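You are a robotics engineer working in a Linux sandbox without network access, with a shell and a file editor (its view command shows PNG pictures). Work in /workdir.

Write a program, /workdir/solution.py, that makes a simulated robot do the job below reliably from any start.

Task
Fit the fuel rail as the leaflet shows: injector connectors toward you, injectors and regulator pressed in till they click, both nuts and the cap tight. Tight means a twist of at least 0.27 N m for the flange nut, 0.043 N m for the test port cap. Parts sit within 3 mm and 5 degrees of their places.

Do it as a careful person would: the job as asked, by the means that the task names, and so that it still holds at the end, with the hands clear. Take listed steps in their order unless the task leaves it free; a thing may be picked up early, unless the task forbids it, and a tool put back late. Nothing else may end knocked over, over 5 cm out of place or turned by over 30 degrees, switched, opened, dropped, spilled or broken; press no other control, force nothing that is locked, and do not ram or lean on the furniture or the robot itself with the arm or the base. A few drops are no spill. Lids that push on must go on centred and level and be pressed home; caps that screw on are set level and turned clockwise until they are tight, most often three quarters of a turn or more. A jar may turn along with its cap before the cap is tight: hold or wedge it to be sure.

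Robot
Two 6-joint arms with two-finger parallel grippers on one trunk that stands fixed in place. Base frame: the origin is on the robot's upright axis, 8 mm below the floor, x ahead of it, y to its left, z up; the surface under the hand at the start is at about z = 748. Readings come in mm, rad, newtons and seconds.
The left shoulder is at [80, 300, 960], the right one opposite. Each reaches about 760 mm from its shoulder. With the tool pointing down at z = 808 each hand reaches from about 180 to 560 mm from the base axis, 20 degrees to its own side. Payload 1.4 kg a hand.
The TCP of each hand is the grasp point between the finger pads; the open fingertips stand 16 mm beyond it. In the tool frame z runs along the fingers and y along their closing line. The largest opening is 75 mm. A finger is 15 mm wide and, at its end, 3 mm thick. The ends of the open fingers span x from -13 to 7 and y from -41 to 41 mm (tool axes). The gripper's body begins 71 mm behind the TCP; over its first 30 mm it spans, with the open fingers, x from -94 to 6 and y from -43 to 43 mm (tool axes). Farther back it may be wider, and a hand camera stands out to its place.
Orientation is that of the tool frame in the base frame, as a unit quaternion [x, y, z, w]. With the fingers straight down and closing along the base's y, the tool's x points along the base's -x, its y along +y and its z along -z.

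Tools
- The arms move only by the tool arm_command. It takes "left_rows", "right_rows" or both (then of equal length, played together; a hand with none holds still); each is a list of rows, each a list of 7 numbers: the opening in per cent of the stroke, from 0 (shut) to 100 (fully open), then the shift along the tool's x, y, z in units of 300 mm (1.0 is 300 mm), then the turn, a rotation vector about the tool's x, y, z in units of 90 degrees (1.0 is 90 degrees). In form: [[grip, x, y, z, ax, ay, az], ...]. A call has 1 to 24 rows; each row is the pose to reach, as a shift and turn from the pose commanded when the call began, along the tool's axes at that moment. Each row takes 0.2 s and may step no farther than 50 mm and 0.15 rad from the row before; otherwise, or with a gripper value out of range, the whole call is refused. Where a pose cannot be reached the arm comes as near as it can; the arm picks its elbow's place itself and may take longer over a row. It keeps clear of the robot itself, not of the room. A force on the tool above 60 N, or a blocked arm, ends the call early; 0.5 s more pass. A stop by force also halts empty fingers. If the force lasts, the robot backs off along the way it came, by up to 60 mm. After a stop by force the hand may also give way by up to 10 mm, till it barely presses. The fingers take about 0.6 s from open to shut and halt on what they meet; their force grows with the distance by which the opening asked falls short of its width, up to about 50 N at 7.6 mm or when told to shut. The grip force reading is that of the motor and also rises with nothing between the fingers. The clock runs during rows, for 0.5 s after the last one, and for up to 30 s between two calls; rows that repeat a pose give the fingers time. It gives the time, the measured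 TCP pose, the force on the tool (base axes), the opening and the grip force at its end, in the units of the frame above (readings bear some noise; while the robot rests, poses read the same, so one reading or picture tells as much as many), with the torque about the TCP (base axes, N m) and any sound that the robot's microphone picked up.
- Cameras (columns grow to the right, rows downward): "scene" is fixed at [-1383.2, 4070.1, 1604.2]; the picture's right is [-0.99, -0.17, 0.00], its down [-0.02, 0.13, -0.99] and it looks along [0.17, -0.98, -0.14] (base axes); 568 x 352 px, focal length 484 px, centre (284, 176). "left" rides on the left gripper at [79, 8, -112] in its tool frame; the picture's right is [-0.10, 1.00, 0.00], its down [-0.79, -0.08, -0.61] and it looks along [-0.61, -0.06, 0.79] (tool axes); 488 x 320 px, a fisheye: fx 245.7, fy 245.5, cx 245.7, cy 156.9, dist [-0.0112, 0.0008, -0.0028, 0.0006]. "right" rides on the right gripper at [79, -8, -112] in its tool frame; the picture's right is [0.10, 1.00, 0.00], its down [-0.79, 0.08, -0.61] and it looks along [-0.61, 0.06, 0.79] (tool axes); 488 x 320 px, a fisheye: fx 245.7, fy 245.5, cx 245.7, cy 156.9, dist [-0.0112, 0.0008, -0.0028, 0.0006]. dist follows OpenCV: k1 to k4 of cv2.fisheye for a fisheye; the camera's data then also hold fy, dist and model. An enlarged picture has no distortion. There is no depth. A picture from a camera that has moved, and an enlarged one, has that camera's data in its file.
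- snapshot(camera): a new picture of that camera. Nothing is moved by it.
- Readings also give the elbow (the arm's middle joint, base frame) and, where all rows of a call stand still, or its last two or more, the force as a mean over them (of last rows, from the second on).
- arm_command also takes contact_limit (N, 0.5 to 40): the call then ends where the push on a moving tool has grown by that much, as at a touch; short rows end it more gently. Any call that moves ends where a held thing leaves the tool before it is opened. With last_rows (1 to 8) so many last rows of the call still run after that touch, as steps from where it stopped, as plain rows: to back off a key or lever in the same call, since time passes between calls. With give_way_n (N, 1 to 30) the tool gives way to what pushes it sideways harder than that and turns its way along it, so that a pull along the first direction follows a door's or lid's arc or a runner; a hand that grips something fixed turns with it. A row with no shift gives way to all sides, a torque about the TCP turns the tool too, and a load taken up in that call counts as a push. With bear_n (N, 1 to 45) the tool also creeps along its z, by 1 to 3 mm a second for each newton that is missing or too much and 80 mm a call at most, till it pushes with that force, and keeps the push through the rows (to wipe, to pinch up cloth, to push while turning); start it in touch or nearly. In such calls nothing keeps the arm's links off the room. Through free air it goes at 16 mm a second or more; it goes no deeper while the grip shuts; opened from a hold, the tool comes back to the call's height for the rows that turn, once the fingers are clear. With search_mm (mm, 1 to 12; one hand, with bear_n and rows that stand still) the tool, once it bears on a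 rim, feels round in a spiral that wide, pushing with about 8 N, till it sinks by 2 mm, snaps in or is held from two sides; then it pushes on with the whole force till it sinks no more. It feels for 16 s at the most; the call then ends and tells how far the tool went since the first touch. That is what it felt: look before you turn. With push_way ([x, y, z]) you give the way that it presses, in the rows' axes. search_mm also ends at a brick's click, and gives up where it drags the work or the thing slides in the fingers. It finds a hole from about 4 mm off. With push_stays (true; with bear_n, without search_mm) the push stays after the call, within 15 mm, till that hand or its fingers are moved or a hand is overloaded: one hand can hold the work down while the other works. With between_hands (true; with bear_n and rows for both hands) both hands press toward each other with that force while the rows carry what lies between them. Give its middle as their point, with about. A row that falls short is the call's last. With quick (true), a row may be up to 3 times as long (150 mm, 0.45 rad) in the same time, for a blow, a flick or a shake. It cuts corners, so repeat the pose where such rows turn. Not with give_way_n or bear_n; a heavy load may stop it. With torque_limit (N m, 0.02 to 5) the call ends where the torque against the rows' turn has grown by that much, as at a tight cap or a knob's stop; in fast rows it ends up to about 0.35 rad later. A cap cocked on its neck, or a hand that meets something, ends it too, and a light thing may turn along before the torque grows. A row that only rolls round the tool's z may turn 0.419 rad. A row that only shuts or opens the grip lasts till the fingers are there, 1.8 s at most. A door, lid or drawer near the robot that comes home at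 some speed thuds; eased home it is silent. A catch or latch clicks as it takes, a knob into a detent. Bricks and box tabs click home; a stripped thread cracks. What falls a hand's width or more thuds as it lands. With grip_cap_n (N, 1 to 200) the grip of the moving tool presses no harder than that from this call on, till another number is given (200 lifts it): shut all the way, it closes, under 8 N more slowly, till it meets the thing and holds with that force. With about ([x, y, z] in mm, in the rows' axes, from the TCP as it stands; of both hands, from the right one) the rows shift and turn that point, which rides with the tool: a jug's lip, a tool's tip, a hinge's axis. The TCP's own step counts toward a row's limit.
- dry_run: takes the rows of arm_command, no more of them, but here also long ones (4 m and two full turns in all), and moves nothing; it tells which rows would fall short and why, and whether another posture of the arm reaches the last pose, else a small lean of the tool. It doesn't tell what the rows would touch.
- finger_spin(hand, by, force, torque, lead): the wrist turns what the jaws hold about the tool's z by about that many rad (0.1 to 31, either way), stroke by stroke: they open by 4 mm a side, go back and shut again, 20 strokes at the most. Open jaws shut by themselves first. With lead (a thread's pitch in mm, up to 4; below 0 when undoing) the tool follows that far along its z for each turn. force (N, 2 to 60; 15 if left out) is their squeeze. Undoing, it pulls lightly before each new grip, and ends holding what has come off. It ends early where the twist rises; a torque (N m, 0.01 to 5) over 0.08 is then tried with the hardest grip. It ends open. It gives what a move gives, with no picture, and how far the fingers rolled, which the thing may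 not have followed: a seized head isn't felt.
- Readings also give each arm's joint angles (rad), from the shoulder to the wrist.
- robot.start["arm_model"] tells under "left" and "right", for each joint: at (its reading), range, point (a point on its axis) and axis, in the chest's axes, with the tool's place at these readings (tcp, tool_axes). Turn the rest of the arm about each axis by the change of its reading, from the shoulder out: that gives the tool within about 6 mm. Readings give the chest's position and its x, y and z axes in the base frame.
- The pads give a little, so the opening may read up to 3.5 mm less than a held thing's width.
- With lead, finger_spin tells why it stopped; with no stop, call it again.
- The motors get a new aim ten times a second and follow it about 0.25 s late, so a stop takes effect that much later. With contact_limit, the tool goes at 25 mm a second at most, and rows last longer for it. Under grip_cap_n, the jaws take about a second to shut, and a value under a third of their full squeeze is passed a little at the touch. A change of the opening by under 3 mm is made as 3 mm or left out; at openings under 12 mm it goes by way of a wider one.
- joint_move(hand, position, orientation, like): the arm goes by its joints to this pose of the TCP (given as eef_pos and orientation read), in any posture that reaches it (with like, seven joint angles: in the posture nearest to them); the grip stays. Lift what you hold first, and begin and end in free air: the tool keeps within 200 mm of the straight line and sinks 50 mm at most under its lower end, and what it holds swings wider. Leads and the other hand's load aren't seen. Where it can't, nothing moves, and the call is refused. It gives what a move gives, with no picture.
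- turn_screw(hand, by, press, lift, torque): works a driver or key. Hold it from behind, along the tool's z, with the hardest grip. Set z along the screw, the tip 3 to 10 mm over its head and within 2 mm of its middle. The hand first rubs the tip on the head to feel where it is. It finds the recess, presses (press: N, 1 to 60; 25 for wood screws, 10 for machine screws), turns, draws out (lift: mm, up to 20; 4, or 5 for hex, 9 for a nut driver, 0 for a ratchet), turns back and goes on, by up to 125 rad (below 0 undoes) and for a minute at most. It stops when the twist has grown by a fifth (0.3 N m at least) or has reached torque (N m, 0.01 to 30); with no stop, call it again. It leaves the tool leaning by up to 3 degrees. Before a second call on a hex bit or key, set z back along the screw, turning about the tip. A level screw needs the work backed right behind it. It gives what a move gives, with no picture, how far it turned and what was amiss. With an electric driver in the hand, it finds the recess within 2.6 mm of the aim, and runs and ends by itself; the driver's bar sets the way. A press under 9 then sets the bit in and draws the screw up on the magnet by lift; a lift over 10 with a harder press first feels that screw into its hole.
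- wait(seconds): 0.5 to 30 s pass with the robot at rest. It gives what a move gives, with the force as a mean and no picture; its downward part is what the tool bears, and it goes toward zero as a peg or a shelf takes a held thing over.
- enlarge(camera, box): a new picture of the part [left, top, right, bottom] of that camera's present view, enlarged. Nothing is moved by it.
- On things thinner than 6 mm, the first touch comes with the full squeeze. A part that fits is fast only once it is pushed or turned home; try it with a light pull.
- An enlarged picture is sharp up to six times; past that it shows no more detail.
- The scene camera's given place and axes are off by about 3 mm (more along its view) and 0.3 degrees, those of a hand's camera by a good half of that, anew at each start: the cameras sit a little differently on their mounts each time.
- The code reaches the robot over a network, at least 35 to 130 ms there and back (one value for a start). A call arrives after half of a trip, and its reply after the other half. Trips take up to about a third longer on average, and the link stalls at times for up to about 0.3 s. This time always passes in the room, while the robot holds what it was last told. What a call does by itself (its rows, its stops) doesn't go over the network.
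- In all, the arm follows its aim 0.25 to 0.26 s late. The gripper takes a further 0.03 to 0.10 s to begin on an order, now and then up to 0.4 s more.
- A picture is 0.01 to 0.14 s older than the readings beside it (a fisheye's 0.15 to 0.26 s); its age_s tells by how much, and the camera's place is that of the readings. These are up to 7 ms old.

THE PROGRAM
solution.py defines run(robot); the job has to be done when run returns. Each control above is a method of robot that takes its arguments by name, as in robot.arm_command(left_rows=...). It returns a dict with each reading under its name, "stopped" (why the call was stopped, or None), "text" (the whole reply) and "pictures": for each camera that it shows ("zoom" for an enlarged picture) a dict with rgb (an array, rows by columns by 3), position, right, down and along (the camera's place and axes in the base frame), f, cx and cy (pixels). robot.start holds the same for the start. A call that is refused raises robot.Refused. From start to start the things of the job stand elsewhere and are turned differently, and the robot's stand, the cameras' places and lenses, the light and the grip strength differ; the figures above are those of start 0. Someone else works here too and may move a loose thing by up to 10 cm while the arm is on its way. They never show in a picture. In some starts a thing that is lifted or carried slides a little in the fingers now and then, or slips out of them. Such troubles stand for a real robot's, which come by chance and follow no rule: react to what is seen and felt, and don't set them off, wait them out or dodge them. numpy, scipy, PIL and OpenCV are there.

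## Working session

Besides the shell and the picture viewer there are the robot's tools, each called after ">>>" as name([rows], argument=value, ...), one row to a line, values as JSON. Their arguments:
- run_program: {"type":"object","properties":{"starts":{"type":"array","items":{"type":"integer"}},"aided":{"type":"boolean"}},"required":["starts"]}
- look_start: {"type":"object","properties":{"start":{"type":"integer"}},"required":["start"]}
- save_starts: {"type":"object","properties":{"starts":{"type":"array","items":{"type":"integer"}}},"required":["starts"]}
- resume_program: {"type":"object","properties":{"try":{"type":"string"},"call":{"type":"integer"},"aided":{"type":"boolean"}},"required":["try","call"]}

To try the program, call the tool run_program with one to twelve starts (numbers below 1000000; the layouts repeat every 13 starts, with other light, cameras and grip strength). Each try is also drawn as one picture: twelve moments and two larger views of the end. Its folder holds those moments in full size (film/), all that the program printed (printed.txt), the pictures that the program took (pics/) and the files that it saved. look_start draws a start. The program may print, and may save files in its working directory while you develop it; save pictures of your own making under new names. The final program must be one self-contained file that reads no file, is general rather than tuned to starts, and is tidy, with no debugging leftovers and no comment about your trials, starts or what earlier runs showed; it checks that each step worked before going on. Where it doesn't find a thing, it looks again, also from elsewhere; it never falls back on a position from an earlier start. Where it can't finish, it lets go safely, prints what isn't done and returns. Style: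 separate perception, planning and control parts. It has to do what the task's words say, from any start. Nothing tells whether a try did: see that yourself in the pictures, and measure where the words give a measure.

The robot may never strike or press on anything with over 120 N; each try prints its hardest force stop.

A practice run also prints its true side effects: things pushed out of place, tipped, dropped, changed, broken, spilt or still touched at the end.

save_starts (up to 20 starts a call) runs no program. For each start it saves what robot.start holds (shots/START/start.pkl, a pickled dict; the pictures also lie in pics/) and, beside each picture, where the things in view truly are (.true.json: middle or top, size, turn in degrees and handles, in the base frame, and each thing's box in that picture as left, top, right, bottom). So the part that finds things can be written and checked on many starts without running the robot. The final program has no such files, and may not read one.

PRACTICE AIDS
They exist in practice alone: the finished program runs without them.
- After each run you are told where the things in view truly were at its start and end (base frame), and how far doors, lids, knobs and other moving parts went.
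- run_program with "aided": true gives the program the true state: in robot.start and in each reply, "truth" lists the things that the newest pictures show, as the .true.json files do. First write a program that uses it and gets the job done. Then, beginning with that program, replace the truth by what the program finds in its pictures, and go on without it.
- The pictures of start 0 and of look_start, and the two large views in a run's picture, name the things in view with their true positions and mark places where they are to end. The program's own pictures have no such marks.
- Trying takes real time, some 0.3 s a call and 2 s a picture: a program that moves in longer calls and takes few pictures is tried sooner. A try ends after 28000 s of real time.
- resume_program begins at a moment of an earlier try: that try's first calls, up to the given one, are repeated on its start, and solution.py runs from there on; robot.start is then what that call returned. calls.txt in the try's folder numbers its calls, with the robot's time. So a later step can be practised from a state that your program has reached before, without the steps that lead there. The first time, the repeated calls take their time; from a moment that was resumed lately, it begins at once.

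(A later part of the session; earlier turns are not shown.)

```bash
cd /workdir && wc -l src/* dev/*.py && tail -60 runs/044_start24/dbg.txt | cut -c1-260
```

```text
   229 src/a_geometry.py
   217 src/b_shape.py
   301 src/c_things.py
   287 src/d_vision.py
   131 src/e_calibration.py
   265 src/f_search.py
   188 src/g_planning.py
   294 src/h_grasping.py
   214 src/i_control.py
   217 src/j_survey.py
   285 src/k_handling.py
    99 src/l_job.py
    19 dev/an1.py
    48 dev/arm1.py
    36 dev/arm2.py
    42 dev/base0.py
    15 dev/build.py
    24 dev/cal1.py
    51 dev/cal2.py
     5 dev/cal3.py
    15 dev/cal4.py
    14 dev/cmp.py
    21 dev/collect1.py
    29 dev/collect2.py
    56 dev/dimfit.py
    16 dev/dl.py
     5 dev/ed.py
    35 dev/exp1.py
    36 dev/exp2.py
    21 dev/fake.py
    18 dev/feas.py
    20 dev/feas2.py
    27 dev/feas3.py
    11 dev/fit1.py
    16 dev/fit2.py
    10 dev/fit3.py
    21 dev/fit4.py
    36 dev/fitf.py
    22 dev/fitp.py
    10 dev/fitp2.py
    27 dev/fitp3.py
    11 dev/fitq.py
    12 dev/flex0.py
    51 dev/flex1.py
     9 dev/fol.py
    12 dev/hy1.py
    11 dev/hy2.py
    16 dev/hy3.py
    37 dev/kf.py
    32 dev/kin.py
    26 dev/kin0.py
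    18 dev/lag.py
    26 dev/models0.py
    22 dev/models1.py
    70 dev/models2.py
    22 dev/mont.py
     6 dev/mounts.py
    16 dev/ms.py
    31 dev/ortho.py
    14 dev/plot.py
    11 dev/pr.py
    10 dev/res.py
    39 dev/sim.py
    19 dev/survey1.py
    14 dev/sv.py
    16 dev/t.py
    17 dev/ti.py
    12 dev/tr.py
    15 dev/ts.py
    71 dev/vt.py
    97 dev/wrap.py
     8 dev/x1.py
    38 dev/x10.py
    24 dev/x2.py
    15 dev/x3.py
    14 dev/x4.py
    26 dev/x5.py
    10 dev/x6.py
    18 dev/x7.py
    14 dev/x8.py
    13 dev/x9.py
     7 dev/xc.py
  4383 total
[517]  plan nut 1.73 R(44/0>45/0)
[521]    see  nut m 0.86 n 124 [ 0.1  -0.7  -3.22] [-0.01  0.    0.51]
[523]    see  nut m 0.84 n 213 [ 0.2  -0.21 -0.11] [-0.02  0.02  0.19]
[524]   at grip [-0.99  0.14 -0.42] [-2.7  1.1  3.8]
[525]   gripped 11.8 12.6 [-1.24  0.01 -1.29] [-0.25 -0.03 -0.12]
[527]    see held nut m 0.82 n 176 [ 1.33 -0.02  0.73] [-0.16  0.31 -0.23]
[530]    see  manifold m 0.69 n 278 [1.97 0.43 0.06] [ 0.1  -0.02  0.03]
[532]    see  manifold m 0.77 n 294 [ 0.97 -0.81  0.66] [-0.1   0.09  0.05]
[533]   at 6 [-0.91 -0.88  5.11] [-0.31  0.51 -0.05] [-6.9 -1.4 -1. ]
[534]    see  manifold m 0.57 n 301 [-0.    0.06 -0.13] [-0.06  0.04  0.02]
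[535]    see  manifold m 0.50 n 53 [0.31 0.23 0.12] [-0.   -0.01 -0.  ]
[535]    see held nut m 0.69 n 244 [-0.07 -0.41 -0.  ] [-0.76  0.15  0.25]
[535]   sight [-1.   -1.5   5.25] nut true-believed [-0.25 -1.66  1.08] yaw -12 tilt 0
[536]   at 4 [ 0.06 -0.47  4.29] [ 0.02 -0.09  0.07] [8.6 3.  0.4]
[537]   at -3.5 [ 0.49  0.26 -4.66] [ 0.27  0.01 -0.15] [ 0.1 -1.2  2.4]
[538] span -7.499999999999999 112.5 7.264675534589173
[540] turned 112 slip 1 [ 0.61  0.03 -0.22] [-0.62  0.51  0.93] [-6.5 -6.3 -1.4] 0.11 11.6 [ 0.8  -1.09  8.26] yaw -123 tilt 0
[542]    shut 12.3
[543] turned 119 slip 0 [ 0.84 -0.32  0.34] [-0.12  0.86  0.58] [-6.7 -5.9 -0.1] 0.08 12.2 [ 0.8  -1.09  7.26] yaw 118 tilt 0
[545]    shut 16.1
[546] turned 119 slip 2 [ 1.45 -0.36  1.16] [0.06 0.64 0.62] [-7.3 -7.   0.6] 0.06 16.1 [ 0.8  -1.09  7.26] yaw 2 tilt 0
[548]  plan nut 1.76 R(45/0>45/0)
[551]    see  nut m 0.54 n 212 [3.25 1.76 0.48] [-0.01  0.01 -2.35]
[553]    see  nut m 0.57 n 215 [-0.1  -0.04 -1.38] [-0.02  0.01  0.49]
[554]   at grip [ 0.59 -0.12 -0.3 ] [-8.  -1.3  0.3]
[555]   gripped 13.7 12.6 [-0.81 -0.23 -1.28] [-0.65 -0.42  0.49]
[556]   twisted 1 [-0.06 -0.07  5.93  0.01 -0.07 -1.9 ]
[557] span -22.5 97.5 5.92652608689491
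[558] turned 97 slip 0 [-1.    1.36 -0.74] [-0.55  0.18  0.47] [-6.3 -6.  -0.3] 0.11 13.7 [ 0.8  -1.09  7.26] yaw -95 tilt 0
[560]    shut 16.5
[561] turned 120 slip 2 [0.46 0.27 2.83] [0.16 0.8  0.49] [-7.3 -8.7  0.2] 0.07 16.3 [ 0.8  -1.09  6.26] yaw 148 tilt 0
[563]    shut 13.7
[564] turned 120 slip 3 [ 0.29  0.82 -1.17] [-0.39  0.15  0.29] [-5.9 -6.6  0.4] 0.1 13.7 [ 0.8  -1.09  6.26] yaw 33 tilt 0
[567] turned 120 slip 1 [1.11 0.43 2.41] [0.02 0.64 0.55] [-7.  -7.9  0. ] 0.09 16.3 [ 0.8  -1.09  6.26] yaw -86 tilt 0
[570] turned 120 slip 2 [0.51 0.63 0.18] [-0.29  0.37  0.58] [-6.3 -7.1  0.6] 0.11 16.1 [ 0.8  -1.09  5.26] yaw 158 tilt 0
[573] turned 120 slip 3 [0.49 0.83 1.77] [-0.37  0.46  0.62] [-6.5 -7.4  0.5] 0.09 16.3 [ 0.8  -1.09  5.26] yaw 42 tilt 0
[576] turned 120 slip 16 [-1.24  1.59 -1.1 ] [-0.41 -0.13  0.21] [ 2.6 -0.2  1.1] 0.06 12.2 [ 0.8  -1.09  4.26] yaw -63 tilt 0
[579] turned 120 slip 0 [-0.11  1.07 -0.58] [-0.31  0.19  0.4 ] [-6.5 -7.6  0.2] 0.09 12.3 [ 0.8  -1.09  4.26] yaw 176 tilt 0
[582] turned 120 slip 1 [-1.04  1.18 -0.67] [-0.47  0.2   0.32] [-6.9 -6.5  0.6] 0.09 12.3 [ 0.8  -1.09  4.26] yaw 57 tilt 0
[585] turned 120 slip 1 [0.67 1.14 1.59] [-0.04  0.52  0.55] [-6.9 -7.3 -0.3] 0.11 16.1 [ 0.8  -1.09  3.26] yaw -61 tilt 0
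[588] turned 120 slip 2 [0.61 0.61 0.99] [-0.17  0.55  0.5 ] [-7.5 -7.7 -0.7] 0.1 16.3 [ 0.8  -1.09  3.26] yaw -179 tilt 0
[591] turned 120 slip 5 [1.15 0.15 1.97] [-0.15  0.85  0.58] [-7.3 -7.   0.3] 0.12 16.3 [ 0.8  -1.09  2.26] yaw 67 tilt 0
[594] turned 120 slip 0 [ 0.27  1.33 -0.19] [-0.41  0.25  0.4 ] [-7.3 -7.   0. ] 0.12 13.5 [ 0.8  -1.09  2.26] yaw -53 tilt 0
[597] turned 120 slip 0 [ 0.68  0.99 -0.28] [-0.44  0.24  0.6 ] [-7.2 -7.2 -0.6] 0.08 13.3 [ 0.8  -1.09  2.26] yaw -173 tilt 0
[600] turned 120 slip 0 [ 0.6   1.09 -0.71] [-0.45  0.18  0.37] [ 3.  -0.5  0.7] 0.09 13.3 [ 0.8  -1.09  1.26] yaw 67 tilt 0
[603] turned 120 slip 0 [ 0.18  1.45 -0.68] [-0.92 -0.07  0.3 ] [6.7 5.  4.2] 0.08 13.1 [ 0.8  -1.09  1.26] yaw -54 tilt 0
[606] turned 120 slip 31 [-1.12  2.49 -1.06] [-0.57 -0.35  0.19] [ 2.2 -0.1  0.2] 0.05 13.1 [ 0.8  -1.09  0.26] yaw -142 tilt 0
[609] TEXT stopped in row 12 (right hand): the held thing left the tool; the commanded pose is now the measured one ['stopped in row 12 (right hand): the held thing left the tool; the commanded pose is now the measured one']
[609] Traceback (most recent call last):
  File "solution.py", line 2837, in run
    if 'experiment' in globals(): experiment(rec, loads(zlib.decompress(base64.b64decode(STATE[1])), rec) if STATE else None)
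  File "solution.py", line 2864, in experiment
    arm.play(arc(angles[first:hi + 1], 45), free=False)
  File "solution.py", line 2077, in play
    self._send(np.array([self._lead(path[row], preloads[row]) for row in rows]), openings[rows], options)
  File "solution.py", line 2046, in _send
    raise Setback(f'the {self.side} arm was stopped: {reply["stopped"] or "out of reach"}')
<run_path>.Setback: the right arm was stopped: stopped in row 12 (right hand): the held thing left the tool; the commanded pose is now the measured one
[609] wall 277 cpu 4 calls wall 275
```

```bash
cd /workdir && cat dev/x10.py && cat dev/wrap.py
```

```text
def experiment(robot, S):
    W = S.world
    for kind, pitch in (('nut', 1.25), ('cap', .8)):
        part = sorted(W.of_kind(kind), key=lambda p: p.place[0])[0]; seat = S.free_seats(kind)[0]
        def tell(w): dbg(w, arm.shortfall(np.array(PAD_TIP)), difference(arm.tool, arm.intended_tool)[3:] / DEG, arm.force, arm.torque[2], arm.width, truly(robot, kind, part.at(seat.frame).middle)[18:])
        def tyaw(): return min([t for t in robot.truth if t['name'].startswith(TRUE_NAMES[kind])], key=lambda t: length(t['centre'] - seat.mouth))['yaw']
        for phase in (0, 1):
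            arm, hop = S.deliver(part, seat)
            arm.look(S.outline(arm.held), 10)
            centre = seat.mouth; stance = S.aim(arm, seat.frame); height = (arm.held.place - place_of(seat.frame))[2]
            angles = np.arange(-120, 121, 7.5) * DEG
            q, margin = arm.model.solve(turned_about(shifted(stance, np.array([0, height])[:, None, None] * Z), centre, rot(2, -angles)))
            ok = (margin.min(0) > .06) & (Router(W, arm.model, S.bystanders(arm), hand_balls(hop.put_opening)).gaps(q).min(0) > 1)
            hi = 16 + int(np.cumprod(ok[17:]).sum()); lo = 16 - int(np.cumprod(ok[:16][::-1]).sum()); dbg('span', angles[lo] / DEG, angles[hi] / DEG, height)
            while hi - lo > 16: lo, hi = (lo + 1, hi) if 16 - lo > hi - 16 else (lo, hi - 1)
            S.park(S.other(arm)); first = 16; slips = 0
            def arc(a, pace): r = arm.rows(turned_about(shifted(stance, height * Z), centre, rot(2, -a)), pace); return np.vstack([r, r[-1]])
            for k in range(40 if phase else 3):
                y0 = tyaw()
                arm.play(arc(angles[first:hi + 1], 45), free=False)
                span = angles[hi] - angles[first]; first = lo
                slip = wrap((tyaw() - y0) * DEG + span) / DEG
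                tell('turned %d slip %d' % (span / DEG, slip))
                height = max(0, height - pitch * W.scale * span / 2 / np.pi)
                slips += slip > 25 or (span < .9 and slip > 15)
                if slips > 1 or (k == 2 and not phase): break
                arm.relax(); arm.play(np.vstack([arm.intended] * 2 + [arc(angles[lo:hi + 1][::-1], 48)]), hop.put_opening)
                arm.grip(0, grip_cap_n=8)
                if k < 2: dbg('   shut', arm.width)
            if not phase: S.let_go(arm, hop.put_opening); part.frame = shifted(seat.frame, height * Z)
        arm.relax(); arm.play(np.vstack([arm.intended] * 2 + [arc(angles[lo:hi + 1][::-1], 48)]), hop.put_opening)
        arm.play(arc(np.linspace(angles[lo], angles[lo + 1], 4), 10)); arm.grip(0, grip_cap_n=200); tell('firm')
        a0 = angles[lo + 1]; last = 0
        for a in (.5, 1, 1.5, 2, 3, 4, 5, 6, 8, 10, 13, 16, 20, 25, 30, 40, 50):
            arm.play(arc(a0 + np.linspace(last, a, 4) * DEG, 8), free=False); last = a; tell('twist %.1f' % a)
        S.let_go(arm, hop.put_opening)
    S.fit_all('regulator')


# ---- development wrapper ----
import pickle, io, time, traceback, base64, zlib
np.set_printoptions(precision=2, suppress=True, linewidth=170)
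U6 = np.array([1, 1, 1, 57.3, 57.3, 57.3])
_print = print
LOG, NOTES, CALLS = [], [], [0]
def dbg(*a):
    with open('dbg.txt', 'a') as f: _print(f'[{CALLS[0]}]', *a, file=f)
def print(*a):
    dbg(*a); _print(*a)
def _slim(r):
    o = {k: v for k, v in r.items() if k not in ('pictures',)}
    if r.get('pictures'): o['pictures'] = {k: {a: b for a, b in v.items() if a != 'rgb'} for k, v in r['pictures'].items()}
    return o
TRUE_NAMES={'seal':'injector seal','rail':'fuel rail','spacer':'rail spacer','injector':'green injector','nut':'flange nut','regulator':'pressure regulator','cap':'test port cap'}
def truly(robot, kind, near, world=None):
    T = [t for t in robot.truth or [] if t['name'].startswith(TRUE_NAMES[kind])]
    if not T: return None
    t = min(T, key=lambda t: length(np.subtract(t['centre'], near))); off = ORIGIN; yaw = 0
    if world and robot.manifold:
        M = world.manifold; yaw = heading(axis_of(M.frame, 0)) / DEG
        off = np.r_[robot.manifold['centre'][:2], robot.manifold['foot_top_z'][0]] - M.point((32.55, 0, 0))
    return '%s true-believed %s yaw %.0f tilt %s' % (kind, np.subtract(t['centre'], near) - off, t['yaw'] - yaw, t['tilt'])
def desc(part,hops):
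    o=[]; f=part.frame
    for h in hops:
        a,b=f@h.take_grip,h.berth.frame@h.put_grip; f=h.berth.frame
        ti=lambda T:'%d/%d'%(angle_between(axis_of(T),-Z)/DEG,np.arcsin(abs(T[2,1]))/DEG)
        o.append(f"{h.side[0].upper()}"+(f"w{h.width/part.scale:.0f}@%d,%d"%tuple(carry(h.take_grip,PAD_TIP)[[0,2]]/part.scale) if part.kind in('injector','regulator') else '')+f"({ti(a)}>{ti(b)})"+('' if h is hops[-1] else 'boss' if h.berth.fee<0 else ('up' if f[2,2]>.9 else 'ly')+'%d,%d'%tuple(f[:2,3])))
    return ' '.join(o)
class Recorder:
    def __init__(s, robot):
        s.robot, s.start, s.Refused, s.truth = robot, robot.start, robot.Refused, robot.start.get('truth')
        s.manifold = None
        LOG.append(dict(call=CALLS[0], name='start', reply=_slim(robot.start)))
    def __getattr__(s, name):
        def call(**kw):
            t = time.time()
            r = getattr(s.robot, name)(**kw)
            CALLS[0] += 1
            if r.get('truth'): s.truth = r['truth']; s.manifold = ([t for t in s.truth if 'manifold' in t['name']] + [s.manifold])[0]
            for v in r.get('pictures', {}).values(): v['call'] = CALLS[0]
            LOG.append(dict(call=CALLS[0], name=name, kw=kw, reply=_slim(r), wall=time.time() - t))
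            x = [l for l in r['text'].split('\n') if l and not re.match(r'(t:|left_|right_|chest|left joints|right joints|stops so far)', l)]
            if name not in ('snapshot', 'enlarge') and (x or r.get('stopped')): dbg('TEXT', r.get('stopped'), x)
            return r
        return call
class _P(pickle.Pickler):
    def persistent_id(s, o):
        if isinstance(o, Recorder) or type(o).__name__ == 'Recorder': return 'robot'
        if isinstance(o, type) and globals().get(o.__name__) is o: return 'c:' + o.__name__
        if isinstance(o, Shape):
            for k, v in SHAPES.items():
                if v is o: return 's:' + k
        if isinstance(o, np.ndarray) and o.dtype == np.uint8 and o.size > 20000: return 'z:%d,%d' % o.shape[:2]
class _U(pickle.Unpickler):
    robot = None
    def persistent_load(s, k):
        if k == 'robot': return s.robot
        if k[0] == 'z': return np.zeros((*map(int, k[2:].split(',')), 3), np.uint8)
        return globals()[k[2:]] if k[0] == 'c' else SHAPES[k[2:]]
def dumps(o):
    b = io.BytesIO(); _P(b).dump(o); return b.getvalue()
def loads(b, robot=None):
    u = _U(io.BytesIO(b)); u.robot = robot; return u.load()
def note(tag, **kw):
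    NOTES.append(dumps(dict(tag=tag, call=CALLS[0], **kw)))
def checkpoint(job, label=''):
    open(f'state_{CALLS[0]}.pkl', 'wb').write(dumps(job)); dbg('CHECKPOINT', CALLS[0], label, 'cpu %.0f' % time.process_time())
_pic_init = Picture.__init__
def _pic(s, data, camera, hand):
    _pic_init(s, data, camera, hand); s.call = data.get('call')
Picture.__init__ = _pic
Picture.__getstate__ = lambda s: {k: ({} if k in ('_smooth', '_fields') else v) for k, v in s.__dict__.items() if k != 'unhidden'}
STATES = []
_run = run
def run(robot):
    t = time.time()
    def misfit(st):
        job = loads(zlib.decompress(base64.b64decode(st[1]))); d = 0
        for k, a in job.arms.items():
            if k + '_eef_pos' in robot.start: q = a.q.copy(); a._read(robot.start); d += np.abs(a.q - q).sum()
            if k in robot.start.get('pictures', {}): d += abs(robot.start['pictures'][k]['cx'] - a.lens['cx']) * ('dist' in robot.start['pictures'][k])
        return d
    STATE = min(STATES, key=misfit) if STATES else None
    if STATE: CALLS[0] = STATE[0]
    rec = Recorder(robot)
    try:
        if 'experiment' in globals(): experiment(rec, loads(zlib.decompress(base64.b64decode(STATE[1])), rec) if STATE else None)
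        elif STATE: loads(zlib.decompress(base64.b64decode(STATE[1])), rec).run()
        else: _run(rec)
    except Exception:
        dbg('\n'.join(l for l in traceback.format_exc().splitlines() if not set(l) <= set(' ~^'))[-900:]); _print('CRASH', traceback.format_exc().splitlines()[-1][:150])
    dbg('wall %.0f cpu %.0f calls wall %.0f' % (time.time() - t, time.process_time(), sum(e.get('wall', 0) for e in LOG)))
    pickle.dump((LOG, NOTES), open('log.pkl', 'wb'))
```

```bash
cd /workdir && cat src/i_control.py src/l_job.py
```

```text
# =============================================================================
# Control
# =============================================================================

WEIGHTS = {'seal': 0, 'injector': 0.7, 'spacer': 0, 'rail': 3.5, 'nut': 0, 'cap': 0, 'regulator': 0.9}


class Setback(Exception):
    """A step didn't work; the job looks again and tries once more."""


def eased(total):
    """Progress from 0 to 1 after each row, for a way of total full-speed rows."""
    count = 1
    while True:
        rows = np.arange(count)
        speeds = np.minimum(np.minimum(0.45 * (rows + 1), 0.1 * 2.0 ** np.minimum(rows[::-1], 5)), 1)
        if speeds.sum() >= total:
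            return np.cumsum(speeds) / speeds.sum()
        count += 1


class Arm:
    """Moves one arm to true poses in spite of its soft joints and their friction.

    Each joint trails its command by a dead band, on the side given by its last motion;
    the command leads by as much.  The upright joint also has play that its reading doesn't show.
    Rows count from the robot's last command, which isn't told: a Kalman filter keeps track of it,
    and of how far the joints droop in the present posture.
    """

    DEAD_BAND = np.array([0.06, 0.29, 0.14, 0.48, 0.45, 0.48]) * DEG
    PLAY = np.array([0.16, 0, 0, 0, 0, 0]) * DEG
    REVERSALS = np.array([[0.1], [0.35]]) * DEG    # travel after which a joint is led, and surely trails
    DROOP = np.array([0.03, 0.07, 0.07, 0.15, 0.3, 0.2]) * DEG
    READING_NOISE = np.r_[[0.0005] * 6, [0.15] * 3, [0.0008] * 3]

    def __init__(self, robot, side):
        self.robot, self.side, self.kinematics = robot, side, Kinematics(side)
        self.lens, self.column = robot.start['pictures'][side], None
        self._read(robot.start)
        camera = pose(self.lens['position'], rotation(rotation_vector(
            np.column_stack([self.lens[axis] for axis in ('right', 'down', 'along')]))))
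        self.model = ArmModel(self.kinematics, self.q, inverse(self.kinematics.forward(self.q)) @ camera)
        self.asked, self.load = FULL_OPENING, None
        self._lose_command()

    def _lose_command(self):
        self.command, self.doubt = self.kinematics.forward(self.reading), block_diag(spread(4, 1), np.diag(self.DROOP ** 2))
        self.pushing, self.droop = np.zeros(6), np.zeros(6)
        self.relax()

    def relax(self):
        """Lets the next rows begin from where the arm is, with no push."""
        self.intended, self.called, self.ways = self.q, self.q, np.zeros((2, 6))

    def _read(self, reply):
        side, sign = self.side, self.kinematics.sign
        angles = reply[side + '_joint angles']
        q = np.array([-sign * angles[0], angles[1], angles[3] - np.pi / 2, angles[4],
                      sign * (angles[5] - np.pi / 2), -sign * angles[6]])
        read = pose(reply[side + '_eef_pos'], Rotation.from_quat(reply[side + '_orientation']).as_matrix())
        system = np.vstack([np.eye(6), self.kinematics.jacobian(q)]) / self.READING_NOISE[:, None]
        misses = np.r_[np.zeros(6), difference(read, self.kinematics.forward(q))] / self.READING_NOISE
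        self.reading = q + np.linalg.lstsq(system, misses, rcond=None)[0]
        self.q = np.clip(self.reading if self.column is None else self.column,
                         self.reading - self.PLAY, self.reading + self.PLAY)
        self.column = self.q[0]
        self.width, self.text = reply[side + '_width'], reply['text']
        self.force = np.array(reply.get(side + '_mean force', reply[side + '_force']))
        self.torque = np.array(reply[side + '_wrist_torque'])

    @property
    def tool(self):
        return self.model.tool(self.q)

    @property
    def intended_tool(self):
        return self.model.tool(self.intended)

    @property
    def camera(self):
        return self.model.camera(self.q)

    @property
    def hand(self):
        return Thing('hand', hand_shape(round(self.width)), self.tool)

    @property
    def held(self):
        """The part in the hand, where it is now."""
        return self.load.part.at(self.tool @ self.load.frame)

    def shortfall(self, point=ORIGIN):
        """From where a point of the tool is to where it was meant to be."""
        return carry(self.intended_tool, point) - carry(self.tool, point)

    def preload(self, q, wrench, point):
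        """By how much the joints must be led for a point of the tool to push (N) and twist (N mm) so."""
        jacobian = lever(axes_of(self.model.tool(q)) @ point) @ self.kinematics.jacobian(q + self.model.offsets)
        return wrench @ jacobian / self.kinematics.STIFFNESS

    def _lead(self, q, preload):
        """The pose to command so that the joints go on to q."""
        ways = np.clip(self.ways + (q - self.intended) / self.REVERSALS, -1, 1)
        if ways[0, 0] * self.ways[0, 0] < 0:
            self.column = self.intended[0] + self.q[0] - self.called[0]
        self.ways, self.intended, self.pushing = ways, q, preload
        return self.kinematics.forward(q + ways[0] * (self.DEAD_BAND + self.PLAY) + preload + self.droop)

    def _send(self, commands, openings, options):
        steps = inverse(self.command) @ commands
        rows = np.column_stack([100 * openings / FULL_OPENING, place_of(steps) / 300,
                                rotation_vector(axes_of(steps)) / (np.pi / 2)])
        reply = self.robot.arm_command(**{self.side + '_rows': rows.round(7).tolist()}, **options)
        self._read(reply)
        carried = block_diag(lever(place_of(commands[-1]) - place_of(self.command)), np.eye(6))
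        self.command, self.asked = commands[-1], openings[-1]
        self.doubt = carried @ self.doubt @ carried.T + block_diag(spread(0.1, 0.03), np.diag(self.DROOP ** 2) / 16)
        if reply['stopped'] or 'out of reach' in self.text:
            self._lose_command()
            raise Setback(f'the {self.side} arm was stopped: {reply["stopped"] or "out of reach"}')

    def _track_command(self):
        """Corrects the believed command by where the free arm has come to rest."""
        to_joints = np.linalg.inv(self.kinematics.jacobian(self.reading))
        noise = (to_joints @ spread(0.46, 0.134) @ to_joints.T
                 + np.diag((0.06 * DEG) ** 2 + (self.DEAD_BAND * (1 - np.abs(self.ways[1]))) ** 2))
        effect = np.hstack([to_joints, -np.eye(6)])
        gain = self.doubt @ effect.T @ np.linalg.inv(effect @ self.doubt @ effect.T + noise)
        step = gain @ (self.reading - self.intended - self.ways[0] * self.PLAY)
        self.command, self.droop = nudged(self.command, step[:6]), self.droop + step[6:]
        self.doubt = self.doubt - gain @ effect @ self.doubt

    def guess_droop(self, q):
        """Begins anew with the droop, from the weight of the load in that posture."""
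        weight = self.load and WEIGHTS[self.load.part.kind] * self.load.part.scale ** 3
        self.droop = self.preload(q, np.r_[weight * Z, ORIGIN], self.load.middle) if weight else np.zeros(6)
        self.doubt = block_diag(self.doubt[:6, :6], np.diag(self.DROOP ** 2) + np.outer(self.droop, self.droop) / 6)

    def play(self, path, openings=None, preloads=0.0, free=True, **options):
        """Runs through rows of joint readings, with the fingers' openings and the joints' preloads.

        free tells that the hand ends without touching anything.
        """
        openings = np.broadcast_to(self.asked if openings is None else openings, len(path))
        preloads, heard = np.broadcast_to(preloads, np.shape(path)), ''
        ramp = np.linspace(self.pushing, preloads[0], int(travel_length(self.pushing, preloads[0]) / 12) + 1)[1:]
        path, preloads = np.vstack([self.intended] * len(ramp) + [path]), np.vstack([ramp, preloads])
        openings = np.r_[[self.asked] * len(ramp), openings]
        for rows in np.array_split(np.arange(len(path)), -(-len(path) // 24)):
            self.called = self.intended
            self._send(np.array([self._lead(path[row], preloads[row]) for row in rows]), openings[rows], options)
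            heard += self.text
        self.text = heard
        if free:
            self._track_command()

    def _paced(self, path, pace):
        """Rows along a finely sampled path, of at most pace mm or its equal in turning."""
        steps = difference(*(self.kinematics.forward(part) for part in (path[1:], path[:-1])))
        cost = np.maximum(length(steps[:, :3]), 340 * length(steps[:, 3:])) / pace
        progress = np.r_[0, np.cumsum(cost + 1e-9)]
        marks = eased(progress[-1]) * progress[-1]
        return np.column_stack([np.interp(marks, progress, joint) for joint in path.T])

    def travel(self, route, opening=None, pace=33.0):
        """Goes by the joints through free air; the fingers take the opening halfway."""
        self.relax()
        self.guess_droop(route[-1])
        legs = [self._paced(np.linspace(a, b, 30), pace) for a, b in zip([self.intended, *route], route)]
        rows = np.vstack(legs + [route[-1]])
        arriving = travel_length(rows, route[-1]) < 1.5 * travel_length(rows, self.intended) + 1e-6
        self.play(rows, np.where(arriving, self.asked if opening is None else opening, self.asked))

    def rows(self, tools, pace):
        path, margin = self.model.solve(tools)
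        if margin[1:].min() < min(0.012, margin[0]):
            raise Setback(f'the {self.side} arm cannot reach there')
        return self._paced(path, pace)

    def line(self, goal, pace=8.0, point=ORIGIN):
        """Rows that take a point of the tool on a straight line to where it is at the goal pose."""
        start = self.intended_tool @ pose(point)
        steps = np.linspace(0, 1, 16)[:, None] * difference(goal @ pose(point), start)
        return self.rows(nudged(start, steps) @ pose(-point), pace)

    def glide(self, goal, opening=None, pace=8.0, point=ORIGIN, free=True):
        self.relax()
        rows = self.line(goal, pace, point)
        self.play(np.vstack([rows, rows[-1]]), opening, free=free)

    def push(self, force, point):
        """Builds up a push by a point of the tool, toward where the tool is meant to be."""
        self.play([self.intended] * 2, None, self.preload(self.intended, np.r_[force, ORIGIN], point), free=False)

    def grip(self, opening, **options):
        self._send(np.array([self.command] * 3), np.full(3, float(opening)), options)

    def blank_picture(self, data):
        return Picture(data, self.camera, self.hand)

    def look(self, points=None, margin=6.0):
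        """A picture of all that the camera sees, or one enlarged on the points with a margin in mm."""
        if points is None:
            return self.blank_picture(self.robot.snapshot(camera=self.side)['pictures'][self.side])
        view = self.blank_picture(self.lens)
        pixels = np.clip(view.project(points), 0, view.size)
        low, high = pixels.min(axis=0), pixels.max(axis=0)
        half = (high - low) / 2 + margin * view.focal / length(points - view.eye).min()
        half = np.minimum(np.maximum(half.max(), 38), view.size / 2)
        middle = np.clip((low + high) / 2, half, view.size - half)
        box = [int(round(value)) for value in (*(middle - half), *(middle + half))]
        return self.blank_picture(self.robot.enlarge(camera=self.side, box=box)['pictures']['zoom'])
DEPTHS = {'seal': BOSS_TOP - SEAL_FLOOR, 'injector': NOZZLE, 'spacer': STUD_TOP - POST_TOP,
          'rail': STUD_TOP - RAIL_SEAT - TAB_LOW, 'nut': STUD_TOP - RAIL_SEAT - TAB_TOP,
          'cap': PORT_TOP - PORT_FOOT, 'regulator': SPIGOT}
PUSHES = (14, 20, 27, 35, 44)


class Job(Handler):
    """The steps of the leaflet."""

    def __init__(self, robot):
        super().__init__(robot)
        self.fitted = []

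    def free_seats(self, kind):
        """The seats of that kind which are still to be filled, the one farthest from the arms first."""
        manifold = self.world.manifold
        host = self.world.of_kind('rail')[0] if kind in ('cap', 'regulator') else manifold
        seats = [Berth(pose(place, axes_of(manifold.frame)), 0.0, host, DEPTHS[kind] * manifold.scale)
                 for place in manifold.point(SEATS[kind])]
        seats = [seat for seat in seats if not any(part.kind == kind and seat.holds(part) for part in self.fitted)]
        return sorted(seats, key=lambda seat: -min(length(seat.mouth - arm.kinematics.base) for arm in self.arms.values()))

    def fit_seal(self, part, seat):
        arm, hop = self.deliver(part, Berth(shifted(seat.frame, 2 * Z), 0.0, seat.host, seat.depth - 2))
        self.let_go(arm, hop.put_opening)
        part.frame = seat.frame
        return self.tamp(part, part.point(SEAL_HEIGHT * Z), 15 * part.scale, [18])[0]

    def fit_injector(self, part, seat):
        arm, hop = self.deliver(part, seat)
        snapped = self.press(arm, seat, PUSHES if hop.firm else [])
        self.let_go(arm, hop.put_opening)
        if not snapped:
            raise Setback(f'the {part.kind} has not clicked')
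        return arm

    fit_regulator = fit_injector

    def fit_spacer(self, part, seat):
        arm, hop = self.deliver(part, seat)
        self.lower(arm, seat, 2)
        self.let_go(arm, hop.put_opening)
        return arm

    def fit_rail(self, part, seat):
        arm, hop = self.deliver(part, seat)
        self.press(arm, seat, PUSHES, 4)
        self.let_go(arm, hop.put_opening)
        return arm

    def fit(self, part, seat):
        arm = getattr(self, 'fit_' + part.kind)(part, seat)
        part.frame = seat.frame
        pictures = [arm.look(self.outline(part), 10)]
        dbg('RESULT', truly(arm.robot, part.kind, part.middle))  #dev
        self.fitted.append(part)
        self.register(arm, self.world.manifold, pictures, part.place, spread(1, 0.3))
        self.see(part, pictures, part.place, spread(1, 4))

    def relocate(self, part):
        """Looks for a part where it was, then round about, then all over the table."""
        self.world.things.remove(part)
        self.world.things += filter(None, [self.inspect(part.kind, part.middle)])

    def recover(self, part):
        for arm in self.arms.values():
            if arm.load and arm.width > arm.load.width - 6:
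                arm.glide(shifted(arm.tool, 15 * Z))
                return
            if self.router(arm, arm.width).gaps(arm.q) < 10:
                arm.load = None
                arm.grip(min(arm.width + 12, FULL_OPENING))
                arm.glide(arm.tool @ pose(-BACK_OFF * Z))
            arm.load = None
        if part.kind != 'rail':
            self.relocate(part)

    def fit_all(self, kind):
        for _ in range(len(SEATS[kind]) + 3):
            seats = self.free_seats(kind)
            parts = [part for part in self.world.of_kind(kind) if part not in self.fitted]
            if not (seats and parts):
                break
            held = [arm.load.part for arm in self.arms.values() if arm.load]
            part, seat = min(((part, seat) for part in held or parts for seat in seats),
                             key=lambda pair: (not pair[1].holds(pair[0]), seats.index(pair[1]), pair[0].place[0]))
            try:
                self.fit(part, seat)
            except Setback as setback:
                dbg('SETBACK', setback)  #dev
                self.recover(part)
        return not self.free_seats(kind)

    def look_round(self):
        for arm in self.arms.values():
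            arm.travel([self.parking(arm)])
        for arm in self.arms.values():
            self.calibrate(arm)
        self.survey()
```

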